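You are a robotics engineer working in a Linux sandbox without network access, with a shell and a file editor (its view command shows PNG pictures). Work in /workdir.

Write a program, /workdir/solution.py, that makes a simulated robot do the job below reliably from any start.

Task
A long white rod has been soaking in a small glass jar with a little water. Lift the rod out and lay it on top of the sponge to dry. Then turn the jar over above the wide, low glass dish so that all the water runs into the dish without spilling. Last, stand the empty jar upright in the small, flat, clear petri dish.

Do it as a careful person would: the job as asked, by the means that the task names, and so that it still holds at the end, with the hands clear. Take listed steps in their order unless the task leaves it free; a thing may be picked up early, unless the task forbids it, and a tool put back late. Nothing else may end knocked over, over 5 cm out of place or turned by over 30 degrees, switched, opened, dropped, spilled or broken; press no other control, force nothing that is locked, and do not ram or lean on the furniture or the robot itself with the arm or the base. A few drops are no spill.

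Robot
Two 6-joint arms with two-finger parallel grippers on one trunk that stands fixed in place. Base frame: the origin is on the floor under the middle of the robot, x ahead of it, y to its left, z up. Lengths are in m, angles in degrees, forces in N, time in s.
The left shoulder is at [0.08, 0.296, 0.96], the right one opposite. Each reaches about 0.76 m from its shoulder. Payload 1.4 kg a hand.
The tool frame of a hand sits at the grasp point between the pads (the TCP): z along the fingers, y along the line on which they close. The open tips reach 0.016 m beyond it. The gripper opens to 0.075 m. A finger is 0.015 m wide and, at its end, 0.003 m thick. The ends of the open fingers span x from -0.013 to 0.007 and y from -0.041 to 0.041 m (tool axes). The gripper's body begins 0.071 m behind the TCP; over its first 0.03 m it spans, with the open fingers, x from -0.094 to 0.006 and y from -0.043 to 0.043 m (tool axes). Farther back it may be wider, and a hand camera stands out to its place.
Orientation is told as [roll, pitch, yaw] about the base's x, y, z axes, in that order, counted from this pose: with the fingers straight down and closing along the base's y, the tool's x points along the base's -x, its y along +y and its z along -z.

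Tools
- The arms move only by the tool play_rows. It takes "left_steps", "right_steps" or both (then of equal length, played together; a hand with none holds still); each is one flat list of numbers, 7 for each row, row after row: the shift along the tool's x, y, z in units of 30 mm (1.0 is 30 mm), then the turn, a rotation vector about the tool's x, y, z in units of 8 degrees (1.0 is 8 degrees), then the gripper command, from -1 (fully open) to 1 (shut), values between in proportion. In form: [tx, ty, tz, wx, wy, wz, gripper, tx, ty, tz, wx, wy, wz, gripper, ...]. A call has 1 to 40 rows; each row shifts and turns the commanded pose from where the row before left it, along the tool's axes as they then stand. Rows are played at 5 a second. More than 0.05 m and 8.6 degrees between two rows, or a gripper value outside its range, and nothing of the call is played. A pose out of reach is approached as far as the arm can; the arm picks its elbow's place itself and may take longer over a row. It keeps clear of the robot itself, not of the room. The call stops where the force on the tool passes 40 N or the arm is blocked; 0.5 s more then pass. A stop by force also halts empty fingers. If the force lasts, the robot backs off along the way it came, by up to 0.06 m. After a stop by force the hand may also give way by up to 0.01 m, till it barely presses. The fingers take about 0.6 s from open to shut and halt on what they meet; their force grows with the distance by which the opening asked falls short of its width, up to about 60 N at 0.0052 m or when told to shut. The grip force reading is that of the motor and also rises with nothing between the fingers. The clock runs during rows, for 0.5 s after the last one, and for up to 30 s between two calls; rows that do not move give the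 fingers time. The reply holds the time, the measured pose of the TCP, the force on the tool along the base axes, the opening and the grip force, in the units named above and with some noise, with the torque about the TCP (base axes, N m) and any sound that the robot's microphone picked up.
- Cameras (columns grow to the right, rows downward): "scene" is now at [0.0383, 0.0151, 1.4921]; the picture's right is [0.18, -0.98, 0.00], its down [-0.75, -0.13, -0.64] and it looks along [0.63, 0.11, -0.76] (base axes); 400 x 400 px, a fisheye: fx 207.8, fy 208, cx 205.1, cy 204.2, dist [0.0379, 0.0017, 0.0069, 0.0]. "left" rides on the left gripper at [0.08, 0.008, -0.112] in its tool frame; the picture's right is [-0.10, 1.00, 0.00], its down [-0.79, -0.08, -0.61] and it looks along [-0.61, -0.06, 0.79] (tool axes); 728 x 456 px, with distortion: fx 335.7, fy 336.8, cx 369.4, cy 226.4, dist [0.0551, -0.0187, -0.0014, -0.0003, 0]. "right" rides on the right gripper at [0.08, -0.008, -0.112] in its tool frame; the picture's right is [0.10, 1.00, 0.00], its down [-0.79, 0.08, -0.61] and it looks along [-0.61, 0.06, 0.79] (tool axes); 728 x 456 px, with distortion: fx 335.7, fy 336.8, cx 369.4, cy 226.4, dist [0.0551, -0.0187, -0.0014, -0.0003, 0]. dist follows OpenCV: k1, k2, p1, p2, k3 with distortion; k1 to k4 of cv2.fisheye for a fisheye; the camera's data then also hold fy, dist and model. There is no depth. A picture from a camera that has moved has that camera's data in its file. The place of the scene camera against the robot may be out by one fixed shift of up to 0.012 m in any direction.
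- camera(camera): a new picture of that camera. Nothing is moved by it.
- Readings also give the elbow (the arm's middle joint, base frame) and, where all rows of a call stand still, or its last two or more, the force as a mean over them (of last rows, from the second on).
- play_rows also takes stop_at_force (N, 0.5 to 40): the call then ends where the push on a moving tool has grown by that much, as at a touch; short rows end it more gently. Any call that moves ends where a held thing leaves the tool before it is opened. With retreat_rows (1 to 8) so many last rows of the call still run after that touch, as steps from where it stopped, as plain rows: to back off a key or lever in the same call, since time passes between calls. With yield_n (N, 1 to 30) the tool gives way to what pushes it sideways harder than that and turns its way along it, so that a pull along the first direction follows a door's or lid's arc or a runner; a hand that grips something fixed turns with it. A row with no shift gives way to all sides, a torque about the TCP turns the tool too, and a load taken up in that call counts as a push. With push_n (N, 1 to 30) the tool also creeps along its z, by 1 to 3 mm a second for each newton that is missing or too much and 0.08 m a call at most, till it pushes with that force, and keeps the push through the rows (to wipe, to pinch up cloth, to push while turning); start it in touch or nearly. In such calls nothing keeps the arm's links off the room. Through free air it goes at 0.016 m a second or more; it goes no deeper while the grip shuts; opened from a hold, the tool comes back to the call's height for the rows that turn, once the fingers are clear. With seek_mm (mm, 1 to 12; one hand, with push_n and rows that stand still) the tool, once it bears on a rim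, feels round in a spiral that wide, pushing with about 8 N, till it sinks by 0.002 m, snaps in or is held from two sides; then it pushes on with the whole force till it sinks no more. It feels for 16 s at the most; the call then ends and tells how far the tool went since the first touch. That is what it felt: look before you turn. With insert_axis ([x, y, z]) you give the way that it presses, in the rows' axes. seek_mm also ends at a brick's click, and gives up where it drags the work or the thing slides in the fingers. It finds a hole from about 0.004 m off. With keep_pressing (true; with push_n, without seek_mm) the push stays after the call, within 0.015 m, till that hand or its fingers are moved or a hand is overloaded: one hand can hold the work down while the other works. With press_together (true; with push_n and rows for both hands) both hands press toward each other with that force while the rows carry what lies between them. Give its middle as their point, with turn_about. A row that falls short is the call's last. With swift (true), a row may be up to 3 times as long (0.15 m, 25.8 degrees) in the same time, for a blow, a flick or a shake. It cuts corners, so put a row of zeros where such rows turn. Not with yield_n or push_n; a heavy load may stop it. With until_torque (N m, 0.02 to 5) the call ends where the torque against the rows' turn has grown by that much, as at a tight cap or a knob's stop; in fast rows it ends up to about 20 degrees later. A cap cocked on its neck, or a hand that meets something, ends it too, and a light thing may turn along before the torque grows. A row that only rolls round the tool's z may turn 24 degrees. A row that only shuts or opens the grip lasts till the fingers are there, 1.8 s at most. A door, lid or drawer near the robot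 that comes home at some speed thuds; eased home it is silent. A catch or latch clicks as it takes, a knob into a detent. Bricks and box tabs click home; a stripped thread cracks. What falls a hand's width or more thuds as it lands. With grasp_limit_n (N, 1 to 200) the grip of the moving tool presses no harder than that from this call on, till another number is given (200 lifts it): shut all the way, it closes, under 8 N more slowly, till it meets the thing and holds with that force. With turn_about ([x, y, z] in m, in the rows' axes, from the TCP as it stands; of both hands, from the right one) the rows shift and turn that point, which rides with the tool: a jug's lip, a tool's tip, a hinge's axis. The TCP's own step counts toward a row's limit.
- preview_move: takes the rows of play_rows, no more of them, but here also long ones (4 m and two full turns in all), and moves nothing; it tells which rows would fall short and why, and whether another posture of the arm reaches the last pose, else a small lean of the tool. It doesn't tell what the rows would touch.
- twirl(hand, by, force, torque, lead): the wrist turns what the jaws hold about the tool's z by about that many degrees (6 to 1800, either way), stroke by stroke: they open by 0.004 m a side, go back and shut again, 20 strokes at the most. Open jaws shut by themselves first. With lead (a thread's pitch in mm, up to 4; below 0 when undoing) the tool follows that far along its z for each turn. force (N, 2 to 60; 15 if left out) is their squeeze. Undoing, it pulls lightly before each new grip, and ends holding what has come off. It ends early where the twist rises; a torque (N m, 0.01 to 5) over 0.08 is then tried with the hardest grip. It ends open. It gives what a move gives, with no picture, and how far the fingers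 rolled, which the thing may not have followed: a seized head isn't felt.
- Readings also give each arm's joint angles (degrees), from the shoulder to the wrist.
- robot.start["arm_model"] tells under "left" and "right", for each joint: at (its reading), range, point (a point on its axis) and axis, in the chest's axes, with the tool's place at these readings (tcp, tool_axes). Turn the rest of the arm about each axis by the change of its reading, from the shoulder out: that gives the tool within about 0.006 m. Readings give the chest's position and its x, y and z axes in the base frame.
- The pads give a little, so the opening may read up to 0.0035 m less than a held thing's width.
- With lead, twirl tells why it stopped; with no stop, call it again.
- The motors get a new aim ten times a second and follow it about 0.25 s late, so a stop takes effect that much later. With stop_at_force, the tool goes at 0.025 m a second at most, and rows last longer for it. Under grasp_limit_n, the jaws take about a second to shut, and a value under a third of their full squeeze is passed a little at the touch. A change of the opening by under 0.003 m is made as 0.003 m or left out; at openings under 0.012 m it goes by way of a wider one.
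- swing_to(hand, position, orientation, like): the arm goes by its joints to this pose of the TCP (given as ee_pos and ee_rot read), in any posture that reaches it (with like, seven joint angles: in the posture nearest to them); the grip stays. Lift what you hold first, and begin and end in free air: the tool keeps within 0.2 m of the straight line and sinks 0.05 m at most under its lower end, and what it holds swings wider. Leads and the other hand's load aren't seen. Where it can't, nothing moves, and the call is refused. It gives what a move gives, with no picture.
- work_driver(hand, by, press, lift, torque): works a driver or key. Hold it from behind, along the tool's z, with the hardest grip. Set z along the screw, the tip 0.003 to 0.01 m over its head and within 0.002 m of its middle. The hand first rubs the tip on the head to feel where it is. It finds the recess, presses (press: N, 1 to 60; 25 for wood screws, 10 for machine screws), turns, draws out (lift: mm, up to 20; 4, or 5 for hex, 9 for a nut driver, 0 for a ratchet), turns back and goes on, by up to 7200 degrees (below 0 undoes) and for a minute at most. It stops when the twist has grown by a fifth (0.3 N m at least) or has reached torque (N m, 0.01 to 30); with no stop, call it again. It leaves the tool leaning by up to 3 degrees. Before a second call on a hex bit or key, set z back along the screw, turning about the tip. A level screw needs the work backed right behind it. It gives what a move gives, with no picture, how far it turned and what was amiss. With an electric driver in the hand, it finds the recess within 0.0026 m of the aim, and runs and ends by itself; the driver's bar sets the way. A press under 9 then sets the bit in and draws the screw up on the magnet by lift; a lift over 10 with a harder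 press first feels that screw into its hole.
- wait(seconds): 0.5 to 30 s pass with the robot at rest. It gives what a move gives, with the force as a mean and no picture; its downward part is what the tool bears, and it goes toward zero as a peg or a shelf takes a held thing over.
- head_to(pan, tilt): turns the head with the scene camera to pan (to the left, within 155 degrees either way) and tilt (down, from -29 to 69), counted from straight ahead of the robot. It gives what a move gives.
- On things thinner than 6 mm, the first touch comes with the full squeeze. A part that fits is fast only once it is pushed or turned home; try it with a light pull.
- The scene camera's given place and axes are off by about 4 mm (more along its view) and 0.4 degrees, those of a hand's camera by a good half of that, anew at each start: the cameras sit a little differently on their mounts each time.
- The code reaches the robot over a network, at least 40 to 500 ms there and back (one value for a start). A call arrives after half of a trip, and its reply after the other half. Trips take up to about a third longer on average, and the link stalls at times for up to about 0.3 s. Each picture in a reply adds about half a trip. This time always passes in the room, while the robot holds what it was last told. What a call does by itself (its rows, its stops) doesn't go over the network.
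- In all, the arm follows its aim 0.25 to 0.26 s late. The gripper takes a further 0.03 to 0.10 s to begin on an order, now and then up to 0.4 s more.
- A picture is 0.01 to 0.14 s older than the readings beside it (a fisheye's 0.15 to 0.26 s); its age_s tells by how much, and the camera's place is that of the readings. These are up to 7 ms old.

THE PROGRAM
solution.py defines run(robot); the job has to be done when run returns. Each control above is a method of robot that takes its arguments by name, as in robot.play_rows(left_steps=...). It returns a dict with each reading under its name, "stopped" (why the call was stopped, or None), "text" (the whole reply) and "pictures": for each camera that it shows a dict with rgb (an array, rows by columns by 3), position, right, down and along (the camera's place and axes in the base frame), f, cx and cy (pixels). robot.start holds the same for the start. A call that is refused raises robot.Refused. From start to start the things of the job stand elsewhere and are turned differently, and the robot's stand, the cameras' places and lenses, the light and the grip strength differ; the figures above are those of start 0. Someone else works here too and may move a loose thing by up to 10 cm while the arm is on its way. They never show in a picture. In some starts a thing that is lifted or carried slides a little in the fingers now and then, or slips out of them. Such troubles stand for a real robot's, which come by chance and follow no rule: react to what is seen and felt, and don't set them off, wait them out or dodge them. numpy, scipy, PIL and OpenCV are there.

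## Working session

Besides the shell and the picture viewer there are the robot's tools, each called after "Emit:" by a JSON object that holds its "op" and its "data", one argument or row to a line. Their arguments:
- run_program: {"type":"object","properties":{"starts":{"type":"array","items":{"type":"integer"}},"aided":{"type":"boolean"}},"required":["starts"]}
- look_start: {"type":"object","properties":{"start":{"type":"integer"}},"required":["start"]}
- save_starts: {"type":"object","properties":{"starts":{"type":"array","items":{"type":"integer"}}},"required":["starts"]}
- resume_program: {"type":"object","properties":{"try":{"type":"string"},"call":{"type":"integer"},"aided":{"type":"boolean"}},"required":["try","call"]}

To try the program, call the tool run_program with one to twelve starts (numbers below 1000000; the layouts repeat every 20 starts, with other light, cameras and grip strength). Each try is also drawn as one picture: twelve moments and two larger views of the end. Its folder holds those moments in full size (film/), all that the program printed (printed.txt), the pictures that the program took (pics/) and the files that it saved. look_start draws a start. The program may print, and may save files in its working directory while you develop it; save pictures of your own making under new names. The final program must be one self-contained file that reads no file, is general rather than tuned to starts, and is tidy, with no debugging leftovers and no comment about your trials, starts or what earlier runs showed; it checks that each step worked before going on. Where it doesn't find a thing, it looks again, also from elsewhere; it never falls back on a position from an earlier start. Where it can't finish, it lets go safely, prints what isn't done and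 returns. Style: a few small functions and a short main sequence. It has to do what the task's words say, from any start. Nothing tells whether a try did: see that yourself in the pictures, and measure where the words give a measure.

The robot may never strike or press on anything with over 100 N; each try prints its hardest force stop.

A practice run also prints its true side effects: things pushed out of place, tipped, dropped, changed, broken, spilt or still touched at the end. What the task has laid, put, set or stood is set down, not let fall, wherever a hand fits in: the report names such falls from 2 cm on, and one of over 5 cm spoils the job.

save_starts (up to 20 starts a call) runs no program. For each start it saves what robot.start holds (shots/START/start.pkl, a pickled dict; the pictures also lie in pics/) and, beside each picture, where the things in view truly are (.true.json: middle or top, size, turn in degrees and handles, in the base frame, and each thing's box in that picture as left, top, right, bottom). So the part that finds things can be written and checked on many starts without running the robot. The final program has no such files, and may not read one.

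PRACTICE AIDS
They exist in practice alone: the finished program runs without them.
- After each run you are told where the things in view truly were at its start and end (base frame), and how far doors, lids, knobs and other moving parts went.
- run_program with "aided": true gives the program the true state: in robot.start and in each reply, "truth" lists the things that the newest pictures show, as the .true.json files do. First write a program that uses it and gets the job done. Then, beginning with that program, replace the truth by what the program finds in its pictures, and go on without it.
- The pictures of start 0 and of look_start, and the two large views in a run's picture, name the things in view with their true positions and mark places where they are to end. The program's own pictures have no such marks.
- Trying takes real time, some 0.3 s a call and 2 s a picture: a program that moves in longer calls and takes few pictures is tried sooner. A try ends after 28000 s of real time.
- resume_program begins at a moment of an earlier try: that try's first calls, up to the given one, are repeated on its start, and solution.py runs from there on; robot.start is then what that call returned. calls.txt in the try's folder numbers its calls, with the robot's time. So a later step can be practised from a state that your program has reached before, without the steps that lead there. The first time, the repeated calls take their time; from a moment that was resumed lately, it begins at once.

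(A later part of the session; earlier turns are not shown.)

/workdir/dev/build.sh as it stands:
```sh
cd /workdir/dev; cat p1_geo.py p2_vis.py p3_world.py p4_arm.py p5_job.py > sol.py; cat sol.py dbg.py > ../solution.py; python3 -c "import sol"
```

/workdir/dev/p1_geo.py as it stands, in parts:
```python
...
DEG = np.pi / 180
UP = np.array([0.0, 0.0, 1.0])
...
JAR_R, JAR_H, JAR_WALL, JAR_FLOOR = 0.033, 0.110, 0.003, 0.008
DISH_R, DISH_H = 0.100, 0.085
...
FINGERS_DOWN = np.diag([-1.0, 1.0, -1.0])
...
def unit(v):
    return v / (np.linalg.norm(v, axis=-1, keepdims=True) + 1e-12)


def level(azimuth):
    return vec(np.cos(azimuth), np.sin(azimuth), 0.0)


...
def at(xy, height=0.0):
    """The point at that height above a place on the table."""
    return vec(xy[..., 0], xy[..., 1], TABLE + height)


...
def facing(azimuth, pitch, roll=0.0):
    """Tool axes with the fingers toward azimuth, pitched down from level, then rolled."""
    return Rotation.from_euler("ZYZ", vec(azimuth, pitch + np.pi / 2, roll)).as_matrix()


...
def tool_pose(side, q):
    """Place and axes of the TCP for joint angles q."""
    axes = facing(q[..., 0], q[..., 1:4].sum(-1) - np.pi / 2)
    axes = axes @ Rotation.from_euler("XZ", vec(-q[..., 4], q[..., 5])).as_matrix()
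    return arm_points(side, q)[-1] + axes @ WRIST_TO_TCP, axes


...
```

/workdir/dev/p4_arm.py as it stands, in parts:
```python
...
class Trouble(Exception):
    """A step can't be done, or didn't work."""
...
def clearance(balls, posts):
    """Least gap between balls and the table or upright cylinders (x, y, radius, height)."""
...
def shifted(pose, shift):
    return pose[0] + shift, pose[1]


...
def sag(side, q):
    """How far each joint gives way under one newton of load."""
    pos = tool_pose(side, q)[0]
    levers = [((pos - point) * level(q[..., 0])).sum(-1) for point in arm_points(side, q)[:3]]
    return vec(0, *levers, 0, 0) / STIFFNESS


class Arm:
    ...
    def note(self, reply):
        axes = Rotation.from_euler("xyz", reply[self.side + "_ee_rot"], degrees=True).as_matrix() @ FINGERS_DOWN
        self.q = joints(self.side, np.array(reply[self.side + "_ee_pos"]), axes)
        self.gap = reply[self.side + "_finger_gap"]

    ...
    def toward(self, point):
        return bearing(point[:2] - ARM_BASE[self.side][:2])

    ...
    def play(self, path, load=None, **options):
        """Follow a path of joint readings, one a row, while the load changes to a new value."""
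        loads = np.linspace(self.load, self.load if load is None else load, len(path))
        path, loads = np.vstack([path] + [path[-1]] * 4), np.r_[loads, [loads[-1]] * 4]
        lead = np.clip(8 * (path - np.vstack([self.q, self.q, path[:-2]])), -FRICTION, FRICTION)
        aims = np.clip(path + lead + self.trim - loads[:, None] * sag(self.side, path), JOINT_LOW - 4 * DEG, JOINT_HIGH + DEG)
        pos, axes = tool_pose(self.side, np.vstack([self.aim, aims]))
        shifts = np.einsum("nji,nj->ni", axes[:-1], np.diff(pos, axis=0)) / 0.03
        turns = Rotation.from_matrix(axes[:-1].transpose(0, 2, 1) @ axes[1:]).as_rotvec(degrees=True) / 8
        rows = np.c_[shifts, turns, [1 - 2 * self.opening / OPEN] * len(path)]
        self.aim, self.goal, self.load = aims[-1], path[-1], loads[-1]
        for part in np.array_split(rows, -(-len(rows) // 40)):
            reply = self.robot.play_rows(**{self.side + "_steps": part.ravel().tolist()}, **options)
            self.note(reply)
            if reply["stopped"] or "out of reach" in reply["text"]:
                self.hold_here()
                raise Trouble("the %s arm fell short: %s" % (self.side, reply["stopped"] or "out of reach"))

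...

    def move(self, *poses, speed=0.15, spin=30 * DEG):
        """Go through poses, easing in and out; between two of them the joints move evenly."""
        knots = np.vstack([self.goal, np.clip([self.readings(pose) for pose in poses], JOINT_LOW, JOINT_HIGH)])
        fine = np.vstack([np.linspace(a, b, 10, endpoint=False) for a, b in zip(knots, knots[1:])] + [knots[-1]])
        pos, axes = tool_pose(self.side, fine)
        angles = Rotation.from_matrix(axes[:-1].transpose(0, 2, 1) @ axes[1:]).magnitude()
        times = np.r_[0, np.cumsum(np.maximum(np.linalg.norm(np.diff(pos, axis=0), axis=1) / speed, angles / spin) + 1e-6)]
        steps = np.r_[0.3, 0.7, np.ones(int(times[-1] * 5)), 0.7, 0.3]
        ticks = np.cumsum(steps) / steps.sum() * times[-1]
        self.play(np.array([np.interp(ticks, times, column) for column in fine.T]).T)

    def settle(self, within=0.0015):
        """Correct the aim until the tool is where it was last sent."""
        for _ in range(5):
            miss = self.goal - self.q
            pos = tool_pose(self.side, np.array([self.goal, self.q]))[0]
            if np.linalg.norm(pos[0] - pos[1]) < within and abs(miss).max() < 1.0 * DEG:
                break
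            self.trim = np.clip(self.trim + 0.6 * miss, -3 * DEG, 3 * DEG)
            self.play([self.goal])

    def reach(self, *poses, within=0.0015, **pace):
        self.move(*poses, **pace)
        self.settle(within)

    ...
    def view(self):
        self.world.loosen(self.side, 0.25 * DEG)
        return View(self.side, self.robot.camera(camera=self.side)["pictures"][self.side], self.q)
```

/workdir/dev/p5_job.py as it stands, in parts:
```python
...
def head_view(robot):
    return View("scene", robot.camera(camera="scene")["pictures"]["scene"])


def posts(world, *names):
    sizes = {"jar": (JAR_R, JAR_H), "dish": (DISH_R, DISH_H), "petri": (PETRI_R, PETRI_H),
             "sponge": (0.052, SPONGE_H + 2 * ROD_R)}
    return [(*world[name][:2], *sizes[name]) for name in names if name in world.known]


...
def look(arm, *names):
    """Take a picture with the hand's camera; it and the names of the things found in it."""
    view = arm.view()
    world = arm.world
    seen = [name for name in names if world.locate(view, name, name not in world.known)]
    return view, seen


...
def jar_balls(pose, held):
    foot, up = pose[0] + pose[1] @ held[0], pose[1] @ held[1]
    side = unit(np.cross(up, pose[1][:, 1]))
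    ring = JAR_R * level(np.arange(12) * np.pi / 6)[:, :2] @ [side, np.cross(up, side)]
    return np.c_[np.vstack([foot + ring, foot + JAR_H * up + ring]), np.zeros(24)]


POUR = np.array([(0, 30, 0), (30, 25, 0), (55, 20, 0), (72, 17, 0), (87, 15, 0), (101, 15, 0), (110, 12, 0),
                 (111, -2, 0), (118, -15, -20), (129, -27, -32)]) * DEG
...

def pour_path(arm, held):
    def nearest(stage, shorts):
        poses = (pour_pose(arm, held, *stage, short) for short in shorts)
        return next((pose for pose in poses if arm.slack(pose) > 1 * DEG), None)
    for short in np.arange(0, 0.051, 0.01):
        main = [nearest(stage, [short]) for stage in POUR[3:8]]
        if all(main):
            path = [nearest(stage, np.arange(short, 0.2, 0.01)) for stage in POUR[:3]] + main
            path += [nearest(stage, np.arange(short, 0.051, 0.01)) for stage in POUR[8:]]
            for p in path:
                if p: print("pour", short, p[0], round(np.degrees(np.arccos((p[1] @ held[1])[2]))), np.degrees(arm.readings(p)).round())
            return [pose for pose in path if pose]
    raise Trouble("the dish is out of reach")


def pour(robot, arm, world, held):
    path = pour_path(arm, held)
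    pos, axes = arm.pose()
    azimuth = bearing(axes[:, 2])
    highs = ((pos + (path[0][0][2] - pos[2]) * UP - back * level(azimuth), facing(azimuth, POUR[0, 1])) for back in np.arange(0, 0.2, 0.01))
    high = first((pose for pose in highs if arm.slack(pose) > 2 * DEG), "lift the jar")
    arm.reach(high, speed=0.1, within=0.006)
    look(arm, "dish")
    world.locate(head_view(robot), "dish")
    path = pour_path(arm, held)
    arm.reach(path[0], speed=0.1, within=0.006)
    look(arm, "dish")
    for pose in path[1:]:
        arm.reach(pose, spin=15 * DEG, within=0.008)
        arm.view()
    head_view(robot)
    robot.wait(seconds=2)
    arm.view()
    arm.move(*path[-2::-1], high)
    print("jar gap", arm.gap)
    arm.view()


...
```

View /workdir/runs/024_start5/film.png

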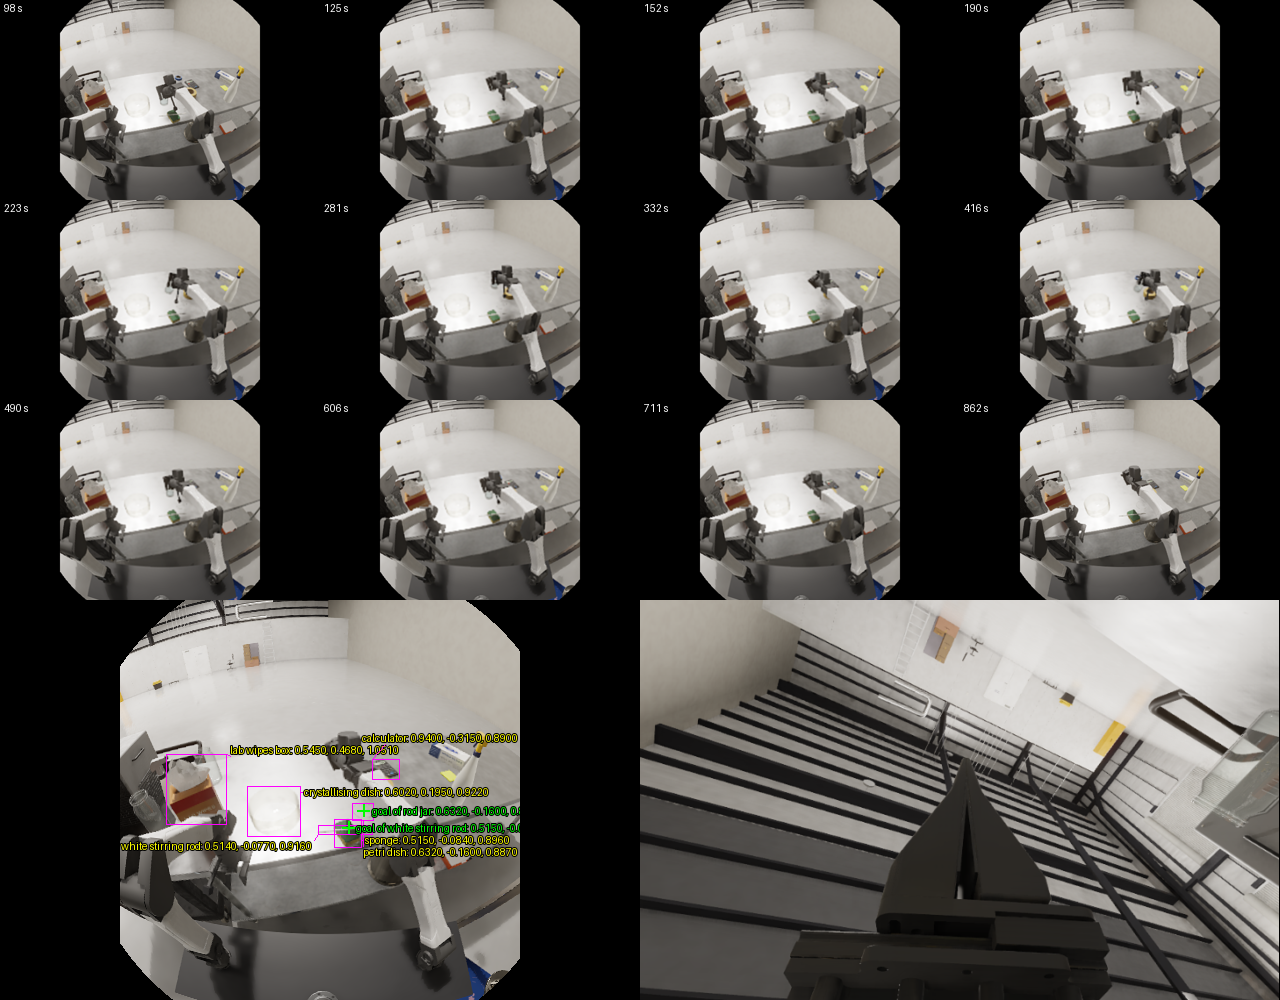

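```bash
cd /workdir/dev; python3 - <<'E'
s=open('p4_arm.py').read()
a=s.index('        self.aim, self.goal, self.load = aims[-1]');b=s.index('    def move(self')
s=s[:a]+'''        for part in np.array_split(np.arange(len(rows)), -(-len(rows) // 40)):
            reply = self.robot.play_rows(**{self.side + "_steps": rows[part].ravel().tolist()}, **options)
            self.note(reply)
            self.aim, self.goal, self.load = aims[part[-1]], path[part[-1]], loads[part[-1]]
            stop = reply["stopped"] or ("out of reach" if "out of reach" in reply["text"] else "")
            if self.load and "blocked" in stop and "row %d " % len(part) in stop:
                self.renew_aim()  # a far arm's sag under the load counts as a block
            elif stop:
                self.goal, self.trim = np.clip(self.q, JOINT_LOW, JOINT_HIGH), np.zeros(6)
                self.aim = self.goal - self.load * sag(self.side, self.goal)
                self.renew_aim()
                raise Trouble("the %s arm fell short (%s)" % (self.side, stop))

    def renew_aim(self):
        """After a stop the commanded pose isn't known; set it anew."""
        pos, axes = tool_pose(self.side, self.aim)
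        angles = Rotation.from_matrix(axes @ FINGERS_DOWN).as_euler("xyz", degrees=True)
        self.note(self.robot.swing_to(hand=self.side, position=pos.tolist(), orientation=angles.tolist()))

'''+s[b:]
s=s.replace("np.clip(8 * (path","np.clip(2 * (path")
a=s.index('        for _ in range(5):\n            miss');b=s.index('    def reach(self')
s=s[:a]+'''        for _ in range(4):
            pos, axes = tool_pose(self.side, np.array([self.goal, self.q]))
            twist = Rotation.from_matrix(axes[0].T @ axes[1]).magnitude()
            if np.linalg.norm((pos[0] - pos[1]) * [1, 1, 0.5]) < within and twist < max(1.2 * DEG, 8 * within):
                break
            self.trim = np.clip(self.trim + 0.5 * (self.goal - self.q), -2 * DEG, 2 * DEG)
            self.play([self.goal])

'''+s[b:]
open('p4_arm.py','w').write(s)
s=open('p5_job.py').read()
a=s.index('POUR = np.array');b=s.index('def pour_path')
s=s[:a]+'''POUR = np.array([(0, 30, 0, 40), (25, 25, 0, 40), (50, 20, 0, 45), (72, 15, 0, 30), (87, 15, 0, 30), (101, 15, 0, 33), (111, 13, 0, 45),
                 (111, -2, 0, 45), (118, -15, -20, 40), (129, -27, -32, 40)]) * [DEG, DEG, DEG, 0.001]


def pour_pose(arm, held, roll, pitch, swing, room, short):
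    world, sign = arm.world, 1 if arm.side == "left" else -1
    azimuth = arm.toward(world["dish"])
    aim = at(world["dish"], 0.2) - short * level(azimuth) + 0.015 * sign * level(azimuth + np.pi / 2)
    axes = facing(azimuth + sign * swing, pitch, sign * roll)
    up = axes @ held[1]
    pose = aim - axes @ held[0] - JAR_H * up - JAR_R * np.sin(roll) * unit(up * up[2] - UP), axes
    for _ in range(3):
        balls = np.vstack([arm.balls(pose, 2 * JAR_R), jar_balls(pose, held)])
        pose = shifted(pose, (room - clearance(balls, [(*world["dish"], DISH_R + 0.01, DISH_H)] + posts(world, "sponge"))) * UP)
    return pose


'''+s[b:]
a=s.index('    look(arm, "dish")\n    for pose in path[1:]');b=s.index('    arm.move(*path[-2::-1]')
s=s[:a]+'''    arm.reach(*path[1:3], spin=20 * DEG, within=0.006)
    arm.view()
    arm.move(*path[3:7], spin=10.5 * DEG)
    arm.view()
    head_view(robot)
    robot.wait(seconds=1)
    arm.view()
    arm.move(*path[7:], spin=20 * DEG)
    arm.view()
    head_view(robot)
    robot.wait(seconds=2)
    arm.view()
'''+s[b:]
s=s.replace("arm.reach(high, speed=0.1, within=0.006)","arm.move(high, speed=0.1)").replace("arm.reach(path[0], speed=0.1, within=0.006)","arm.move(path[0], speed=0.1)")
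open('p5_job.py','w').write(s)
E
sh build.sh
```

```text
(no output)
```

Emit:
{"op": "run_program", "data": {
  "starts": [5],
  "aided": true
}}

```text
start 5: the program ran to its end; ended at 194 s after 102 calls; force stops 0; side effects: none; picture: runs/025_start5/film.png
truly, at the start (base frame, m): white stirring rod middle [0.651, -0.029, 0.98], turned -45.0 degrees; sponge middle [0.515, -0.084, 0.896]; rod jar middle [0.636, -0.014, 0.935], turned -45.0 degrees; crystallising dish middle [0.602, 0.195, 0.922], turned -37.0 degrees; petri dish middle [0.632, -0.16, 0.887], turned -132.0 degrees; lab wipes box middle [0.545, 0.468, 1.051], turned -56.0 degrees; masking tape roll middle [0.771, -0.255, 0.904], turned -45.0 degrees
truly, at the end (base frame, m): white stirring rod middle [0.513, -0.072, 0.916], turned -172.0 degrees; sponge middle [0.515, -0.084, 0.896]; rod jar middle [0.627, -0.16, 0.939], turned -57.0 degrees; crystallising dish middle [0.602, 0.195, 0.922], turned -37.0 degrees; petri dish middle [0.634, -0.159, 0.887], turned -131.0 degrees; lab wipes box middle [0.545, 0.468, 1.051], turned -56.0 degrees; masking tape roll middle [0.771, -0.255, 0.904], turned -45.0 degrees
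so far: 2
down 0.004 [1.1 0.1 8.1] [-0.  -0.3 -0.1 -0.2  0.  -0.1]
    ~ call 92 176.8 rod jar [0.627, -0.16, 0.943] tilt 3 yaw -57.0
    ! 92 stops so far: 2
down 0.0 [2.1 0.5 3.4] [ 0.   0.1 -0.6  0.  -0.  -0.1]
    ~ call 93 179.0 rod jar [0.628, -0.16, 0.941] tilt 4 yaw -57.0
    ~ call 93 179.0 tri dish [0.635, -0.159, 0.887] tilt 0 yaw -132.0
    ! 93 stops so far: 2
down -0.004 [3.7 0.9 1. ] [-0.  -0.1 -0.3 -0.8  0.  -0.1]
    ! 94 stops so far: 2
down -0.008 [4.  1.3 0.9] [ 0.1 -0.2 -0.9 -0.2 -0.1 -0.1]
    ~ call 96 183.9 rod jar [0.626, -0.161, 0.94] tilt 3 yaw -57.0
    ! 96 stops so far: 2
unloaded [3.3 1.4 4.8] [ 0.  -0.1  0.1 -1.2  0.1 -0. ]
    ~ call 97 185.6 rod jar [0.627, -0.16, 0.939] tilt 0 yaw -57.0
    ! 97 stops so far: 2
open [ 0.6 -0.   2.3] [ 0.  -0.1  0.1 -0.3 -0.2  0.1]
    ! 99 stops so far: 2
    ! 100 stops so far: 2
  loc 101 right petri OK [0.73 0.67] [ 0.619 -0.157] [-16.   2.]
  loc 101 right sponge OK [0.76 0.76] [ 0.503 -0.08   0.442] [-12.   4.]
.........................................................................................................................................................................................................................................................................................................................................................................................................................................................................................................................................................................................................................................................................................................................................................................................................................................................................................................................................................................................................................................................................................................................................................................................................................................................................................................................................................................................................................................................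...................................................................................................
```

```bash
cd /workdir/dev; wc -l *.py; cat p1_geo.py p2_vis.py p3_world.py
```

```text
    16 base_exp.py
    11 d1.py
    12 data.py
    53 dbg.py
    29 e1.py
    45 e2.py
    26 e3.py
    34 em.py
    16 ex.py
    17 g3.py
    14 g4.py
   104 gt.py
    29 k.py
    46 kin.py
    18 kin0.py
    14 lay.py
    18 lg.py
    17 mont.py
   104 p1_geo.py
   192 p2_vis.py
    68 p3_world.py
   150 p4_arm.py
   285 p5_job.py
    17 pour0.py
    36 prof.py
   799 sol.py
    19 t1.py
    28 t2.py
     8 tp.py
    43 vis.py
  2268 total
"""Lay the rod on the sponge, empty the jar into the wide dish, stand the jar in the petri dish.

The arm's readings are some degrees off, so every picture is matched against the known
shapes of the things; a Kalman filter learns their places and the arm's error together.
Lengths are in m; angles are in radians unless a name or a docstring says degrees.
"""
import itertools

import cv2
import numpy as np
from scipy.ndimage import map_coordinates
from scipy.optimize import least_squares
from scipy.spatial.transform import Rotation

DEG = np.pi / 180
UP = np.array([0.0, 0.0, 1.0])

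TABLE = 0.88
JAR_R, JAR_H, JAR_WALL, JAR_FLOOR = 0.033, 0.110, 0.003, 0.008
DISH_R, DISH_H = 0.100, 0.085
PETRI_R, PETRI_H = 0.044, 0.014
SPONGE_HALF, SPONGE_H, SCOURER = np.array([0.046, 0.031]), 0.032, 0.007
ROD_R, ROD_HALF, ROD_LEAN = 0.004, 0.100, 26 * DEG

ARM_BASE = {"left": np.array([0.06, 0.3, 0.96]), "right": np.array([0.06, -0.3, 0.96])}
SHOULDER, UPPER_ARM, FOREARM, FOREARM_BEND, WRIST = 0.02, 0.264, 0.2522, 13.76 * DEG, 0.074
WRIST_TO_TCP = np.array([0.044, 0.0, 0.1663])
JOINT_LOW = np.array([-140, -85, 24, -83, -83, -117]) * DEG
JOINT_HIGH = np.array([140, 115, 170, 83, 83, 117]) * DEG
STIFFNESS = np.array([80.0, 75.0, 75.0, 9.5, 9.5, 9.5])
FRICTION = np.array([0.1, 0.7, 0.45, 0.55, 0.25, 0.2]) * DEG
OPEN = 0.075
FINGERS_DOWN = np.diag([-1.0, 1.0, -1.0])


# ---------------------------------------------------------------- geometry

def vec(*parts):
    """Stack broadcastable components along a new last axis."""
    return np.stack(np.broadcast_arrays(*parts), -1)


def unit(v):
    return v / (np.linalg.norm(v, axis=-1, keepdims=True) + 1e-12)


def level(azimuth):
    return vec(np.cos(azimuth), np.sin(azimuth), 0.0)


def bearing(v):
    return np.arctan2(v[..., 1], v[..., 0])


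def at(xy, height=0.0):
    """The point at that height above a place on the table."""
    return vec(xy[..., 0], xy[..., 1], TABLE + height)


def turn(rotvec):
    return Rotation.from_rotvec(rotvec).as_matrix()


def facing(azimuth, pitch, roll=0.0):
    """Tool axes with the fingers toward azimuth, pitched down from level, then rolled."""
    return Rotation.from_euler("ZYZ", vec(azimuth, pitch + np.pi / 2, roll)).as_matrix()


def arm_points(side, q):
    """Shoulder, elbow, wrist hinge and wrist centre for joint angles q."""
    out = level(q[..., 0])
    fore = q[..., 1] + q[..., 2] - np.pi / 2
    points = [ARM_BASE[side] + SHOULDER * out]
    for length, pitch in ((UPPER_ARM, q[..., 1] - np.pi / 2), (FOREARM, fore - FOREARM_BEND),
                          (WRIST, fore + q[..., 3])):
        points.append(points[-1] + length * (np.cos(pitch)[..., None] * out - np.sin(pitch)[..., None] * UP))
    return points


def tool_pose(side, q):
    """Place and axes of the TCP for joint angles q."""
    axes = facing(q[..., 0], q[..., 1:4].sum(-1) - np.pi / 2)
    axes = axes @ Rotation.from_euler("XZ", vec(-q[..., 4], q[..., 5])).as_matrix()
    return arm_points(side, q)[-1] + axes @ WRIST_TO_TCP, axes


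def joints(side, pos, axes):
    """Joint angles for a pose of the TCP; the arm is stretched where the pose is too far."""
    wrist = pos - axes @ WRIST_TO_TCP - ARM_BASE[side]
    azimuth, fingers = bearing(wrist), axes[:, 2]
    out, across = level(azimuth), level(azimuth + np.pi / 2)
    pitch = np.arctan2(-fingers[2], fingers @ out)
    ahead, above = wrist @ out - SHOULDER - WRIST * np.cos(pitch), wrist[2] + WRIST * np.sin(pitch)
    span = np.hypot(ahead, above)
    inner = [np.arccos(np.clip((a * a + span * span - b * b) / (2 * a * span), -1, 1))
             for a, b in ((UPPER_ARM, FOREARM), (FOREARM, UPPER_ARM))]
    shoulder = np.pi / 2 - np.arctan2(above, ahead) - inner[0]
    elbow = inner[0] + inner[1] + FOREARM_BEND
    unrolled = facing(azimuth, pitch)[:, 0]
    roll = np.arctan2(axes[:, 0] @ np.cross(fingers, unrolled), axes[:, 0] @ unrolled)
    return np.array([azimuth, shoulder, elbow, pitch + np.pi / 2 - shoulder - elbow,
                     np.arcsin(np.clip(fingers @ across, -1, 1)), roll])


# ---------------------------------------------------------------- outlines
# An outline function maps many guesses of a thing's place (one a row) and the eye to curves.
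# Each curve runs so that the picture's darker side is on its left, and names its kind of edge.

SHADE, GREEN, TINT, LINE, EITHER = range(5)


def arc(centre, radius, start, end, count):
    angles = np.linspace(start, end, count, axis=-1)
    return centre[:, None] + radius * level(angles)


def stroke(start, end, count):
    return np.linspace(start, end, count, axis=1)


def glass_outline(place, eye, radius, height, kind):
    """Both sides and both halves of the rim of an upright glass."""
    foot, top = at(place), at(place, height)
    near = bearing(eye - foot)
    half = np.arccos(radius / np.maximum(np.linalg.norm((eye - foot)[:, :2], axis=1), 1.01 * radius))
    right, left = foot + radius * level(near + half), foot + radius * level(near - half)
    low, high = 0.12 * height * UP, 0.96 * height * UP
    return [(stroke(right + low, right + high, 15), SHADE), (stroke(left + high, left + low, 15), SHADE),
            (arc(top, radius - 0.001, near + 2.0, near + 2 * np.pi - 2.0, 11), kind),
            (arc(top, radius - JAR_WALL, near + 1.0, near - 1.0, 13), kind)]


def jar_outline(place, eye):
    near = bearing(eye - at(place))
    floor = arc(at(place, JAR_FLOOR), JAR_R - JAR_WALL, near - 1.1, near + 1.1, 13)
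    return glass_outline(place, eye, JAR_R, JAR_H, SHADE) + [(floor, SHADE)]


def dish_outline(place, eye):
    near = bearing(eye - at(place))
    floor = arc(at(place, 0.004), DISH_R - 0.002, near - 1.1, near + 1.1, 13)
    return glass_outline(place, eye, DISH_R, DISH_H, TINT) + [(floor, TINT)]


def petri_outline(place, eye):
    start = np.zeros(len(place))
    return [(arc(at(place, PETRI_H), PETRI_R - 0.0008, start, start + 2 * np.pi, 49), LINE)]


def sponge_outline(place, eye):
    """The green layer: its upper edge on the far sides, its lower edge on the near ones."""
    curves = []
    for quarter in range(4):
        out, along = (level(place[:, 2] + k * np.pi / 2) for k in (quarter, quarter + 1))
        middle = at(place, SPONGE_H) + SPONGE_HALF[quarter % 2] * out
        middle[:, 2] -= SCOURER * (((eye - middle) * out).sum(-1) > 0)
        half = (SPONGE_HALF[1 - quarter % 2] - 0.008) * along
        curves.append((stroke(middle - half, middle + half, 11), GREEN))
    return curves


def bar_outline(start, end, eye, kind):
    """The two flanks of a piece of the rod."""
    flank = ROD_R * unit(np.cross(end - start, eye - start))
    return [(stroke(start + flank, end + flank, 18), kind), (stroke(end - flank, start - flank, 18), kind)]


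def leaning_rod(place):
    """Upper end and upward direction of the rod in the jar, from (x, y, azimuth, lean)."""
    lean = place[..., 3:]
    up = np.sin(lean) * level(place[..., 2]) + np.cos(lean) * UP
    on_rim = at(place, JAR_H) + (JAR_R - JAR_WALL - ROD_R / np.cos(lean)) * level(place[..., 2])
    return on_rim + (2 * ROD_HALF - (JAR_H - JAR_FLOOR - 0.002) / np.cos(lean)) * up, up


def leaning_outline(place, eye):
    """The rod in the jar; its end tells a lean toward the eye from one away."""
    top, up = leaning_rod(place)
    flank = 0.5 * ROD_R * unit(np.cross(up, eye - top))
    return bar_outline(top - 0.15 * up, top - 0.004 * up, eye, EITHER) + [(stroke(top + flank, top - flank, 8), EITHER)]


# ---------------------------------------------------------------- pictures

class View:
    """A picture, prepared for matching outlines against it."""

    def __init__(self, name, picture, q=None):
        self.name, self.lens, self.q = name, picture, q
        self.eye = np.array(picture["position"])
        self.axes = np.array([picture[k] for k in ("right", "down", "along")]).T
        red, green, blue = cv2.split(cv2.GaussianBlur(picture["rgb"].astype(np.float32), (0, 0), 0.8) + 10)
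        shade = np.log(red + green + blue)
        dark = cv2.dilate(np.uint8(shade < np.percentile(shade, 90) - 1.0), np.ones((3, 3), np.uint8))
        clear = np.where(dark, np.nan, 1.0)
        self.layers = {SHADE: clear * shade / 0.02, LINE: clear * shade / 0.015,
                       TINT: clear * np.log(blue) / 0.015, EITHER: shade / 0.1,
                       GREEN: -np.clip(np.log(green / red), -0.1, 0.25) / 0.1}

    def pose(self, errors):
        """The camera's true place and axes for each row of errors of its carrier."""
        if self.q is None:
            return self.eye + errors[:, :3], turn(errors[:, 3:]) @ self.axes
        pos, axes = tool_pose(self.name, self.q)
        true_pos, true_axes = tool_pose(self.name, self.q + errors)
        twist = true_axes @ axes.T
        return true_pos + twist @ (self.eye - pos), twist @ self.axes

    def pixels(self, points):
        """Pixels of points given in the camera's own axes."""
        x, y, z = np.moveaxis(points, -1, 0)
        k = self.lens["dist"]
        if self.lens["model"] == "fisheye":
            r = np.hypot(x, y) + 1e-9
            angle = np.arctan2(r, z)
            scale = angle * np.polyval([k[3], k[2], k[1], k[0], 1], angle ** 2) / r
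            u, v = x * scale, y * scale
        else:
            x, y = x / np.maximum(z, 1e-3), y / np.maximum(z, 1e-3)
            r2 = np.minimum(x * x + y * y, 2.5)
            scale = np.polyval([k[4], k[1], k[0], 1], r2) + 2 * (k[2] * y + k[3] * x) * (r2 < 2.5)
            u, v = x * scale + k[3] * r2, y * scale + k[2] * r2
        return vec(self.lens["f"] * u + self.lens["cx"], self.lens["fy"] * v + self.lens["cy"])

    def trace(self, outline, guesses):
        """Pixels, normals toward the brighter side and kinds along an outline, for rows of
        guesses that hold the six errors of the camera's carrier and then the thing's place."""
        eye, axes = self.pose(guesses[:, :6])
        spots, normals, kinds = [], [], []
        for points, kind in outline(guesses[:, 6:], eye):
            uv = self.pixels((points - eye[:, None]) @ axes)
            step = np.gradient(uv, axis=1)
            spots.append(uv)
            normals.append(unit(vec(-step[..., 1], step[..., 0])))
            kinds += [kind] * uv.shape[1]
        return np.concatenate(spots, 1), np.concatenate(normals, 1), np.array(kinds)

    def contrast(self, spots, normals, kinds, reach=1.5):
        """How strongly the picture shows the expected edge at each spot; nan outside it."""
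        out = np.empty(spots.shape[:-1])
        for kind in set(kinds):
            def sample(shift):
                uv = spots[:, kinds == kind] + shift * normals[:, kinds == kind]
                return map_coordinates(self.layers[kind], [uv[..., 1], uv[..., 0]], order=1, cval=np.nan)
            bright, dark = sample(reach), sample(-reach)
            if kind == LINE:
                bright, dark = np.minimum(bright, dark), sample(0)
            out[:, kinds == kind] = abs(bright - dark) if kind == EITHER else bright - dark
        return out

    def match(self, outline, guesses, reach=1.5):
        """From -1 to 1: the share of each guessed outline that the picture bears out."""
        scores = []
        for part in np.array_split(guesses, len(guesses) // 2000 + 1):
            contrast = np.tanh(self.contrast(*self.trace(outline, part), reach))
            scores.append(np.nansum(contrast, 1) / np.maximum(np.isfinite(contrast).sum(1), 0.85 * contrast.shape[1]))
        return np.concatenate(scores)


def search(view, outline, mean, cov, spread, count):
    """The best of many random guesses, bred over some rounds, and how well it matches."""
    random = np.random.default_rng(0)
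    spread = np.r_[np.zeros(6), spread]
    weight = np.linalg.inv(cov + np.diag(spread ** 2))
    guesses = random.multivariate_normal(mean, cov, count) + random.uniform(-1, 1, (count, len(mean))) * spread
    jitter = 0.3 * cov + np.diag(spread ** 2) * 8 / count ** (2 / max(np.count_nonzero(spread), 2))
    for keep, reach in ((60, 3.0), (20, 2.5), (8, 2.0), (4, 1.5), (1, 1.5)):
        surprise = np.einsum("ij,jk,ik->i", guesses - mean, weight, guesses - mean)
        best = guesses[np.argsort(0.003 * surprise - view.match(outline, guesses, reach))[:keep]]
        offspring = np.repeat(best, 1800 // keep, 0)
        guesses = np.vstack([best, offspring + random.multivariate_normal(0 * mean, jitter, len(offspring))])
        jitter = jitter * 0.4
    return best[0], view.match(outline, best)[0]


def refine(view, outline, guess, mean, cov):
    """Fit an outline to the nearest edges, held by a prior; the fit and its covariance."""
    root = np.linalg.cholesky(cov)
    z = np.linalg.solve(root, guess - mean)
    for window in (4.0, 3.0, 2.0):
        spots, normals, kinds = view.trace(outline, (mean + root @ z)[None])
        shifts = np.arange(-window, window + 0.1, 0.25)
        line = spots + shifts[:, None, None] * normals
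        contrast = np.nan_to_num(view.contrast(line, np.broadcast_to(normals, line.shape), kinds, 1.2))
        peak = (contrast * np.exp(-0.5 * (shifts[:, None] / window) ** 2)).argmax(0)
        edges = spots[0] + shifts[peak, None] * normals[0]
        trust = np.tanh(np.maximum(contrast.max(0), 0) / 2) * (abs(shifts[peak]) < window)

        def misfit(z):
            gaps = ((view.trace(outline, (mean + root @ z)[None])[0][0] - edges) * normals[0]).sum(-1)
            return np.r_[trust * gaps / (1 + (gaps / window * 3) ** 2) ** 0.35, z]
        fit = least_squares(misfit, z, diff_step=1e-4, max_nfev=8)
        z = fit.x
    return mean + root @ z, root @ np.linalg.inv(fit.jac.T @ fit.jac) @ root.T


# ---------------------------------------------------------------- what is known

SLOTS = {"scene": range(0, 6), "left": range(6, 12), "right": range(12, 18), "sponge": [18, 19, 20],
         "jar": [21, 22], "rod in jar": [21, 22, 23, 24], "dish": [25, 26], "petri": [27, 28]}
# outline, least match, how far to search round the last known place, how well a search tells the place
THINGS = {"sponge": (sponge_outline, 0.55, [0.12, 0.12, 1.6], [0.02, 0.02, 0.2]),
          "jar": (jar_outline, 0.55, [0.12, 0.12], [0.02, 0.02]),
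          "rod in jar": (leaning_outline, 0.55, [0, 0, 3.2, 0], [0, 0, 0.3, 0.02]),
          "dish": (dish_outline, 0.55, [0.12, 0.12], [0.02, 0.02]),
          "petri": (petri_outline, 0.35, [0.12, 0.12], [0.02, 0.02])}
SAG = np.array([0, 0.6, -0.6, 1.0, 0, 0])


class World:
    """Kalman filter over the errors of the head and the arms, and the places of the things."""

    def __init__(self):
        self.mean, self.cov = np.zeros(29), np.eye(29) * 1e-6
        self.set("scene", 0, np.diag([0.008] * 3 + [0.4 * DEG] * 3) ** 2)
        for side in ARM_BASE:
            self.set(side, SAG * DEG, (np.diag([0.8, 0.7, 0.8, 1.2, 1.5, 2.0]) ** 2 + 6 * np.outer(SAG, SAG)) * DEG ** 2)
        self["rod in jar"] = [0, 0, 0, ROD_LEAN]
        self.known = set()

    def __getitem__(self, name):
        return self.mean[SLOTS[name]]

    def __setitem__(self, name, value):
        self.mean[SLOTS[name]] = value

    def set(self, name, value, cov):
        """Start afresh on those parts of an entry for which cov gives a spread."""
        fresh = np.diag(cov) > 0
        slots = np.array(SLOTS[name])[fresh]
        self.mean[slots] = np.broadcast_to(value, fresh.shape)[fresh]
        self.cov[slots], self.cov[:, slots] = 0, 0
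        self.cov[np.ix_(slots, slots)] = cov[np.ix_(fresh, fresh)]

    def loosen(self, name, sigma):
        self.cov[SLOTS[name], SLOTS[name]] += np.square(sigma)

    def belief(self, view, name):
        slots = [*SLOTS[view.name], *SLOTS[name]]
        return slots, self.mean[slots], self.cov[np.ix_(slots, slots)]

    def locate(self, view, name, anywhere=False):
        """Find a thing at or near its last place, or anywhere in reach, and learn from it."""
        outline, enough, spread, sigma = THINGS[name]
        slots, mean, cov = self.belief(view, name)
        near, near_score = search(view, outline, mean, cov, 0 * mean[6:], 2000) if name in self.known else (mean, -1)
        if anywhere:
            mean[6:8], spread = [0.6, 0.0], [0.25, 0.42, *spread[2:]]
        far, far_score = search(view, outline, mean, cov, spread, 40000 if anywhere else 12000)
        self.last = near_score, far_score
        if max(near_score, far_score) < enough:
            return False
        if far_score > near_score + 0.08:
            near = far
            self.set(name, far[6:], np.diag(sigma) ** 2)
        slots, mean, cov = self.belief(view, name)
        fit, fit_cov = refine(view, outline, near, mean, cov)
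        gain = self.cov[:, slots] @ np.linalg.inv(cov)
        self.mean += gain @ (fit - mean)
        self.cov += gain @ (fit_cov - cov) @ gain.T
        self.known.add(name)
        return True
```

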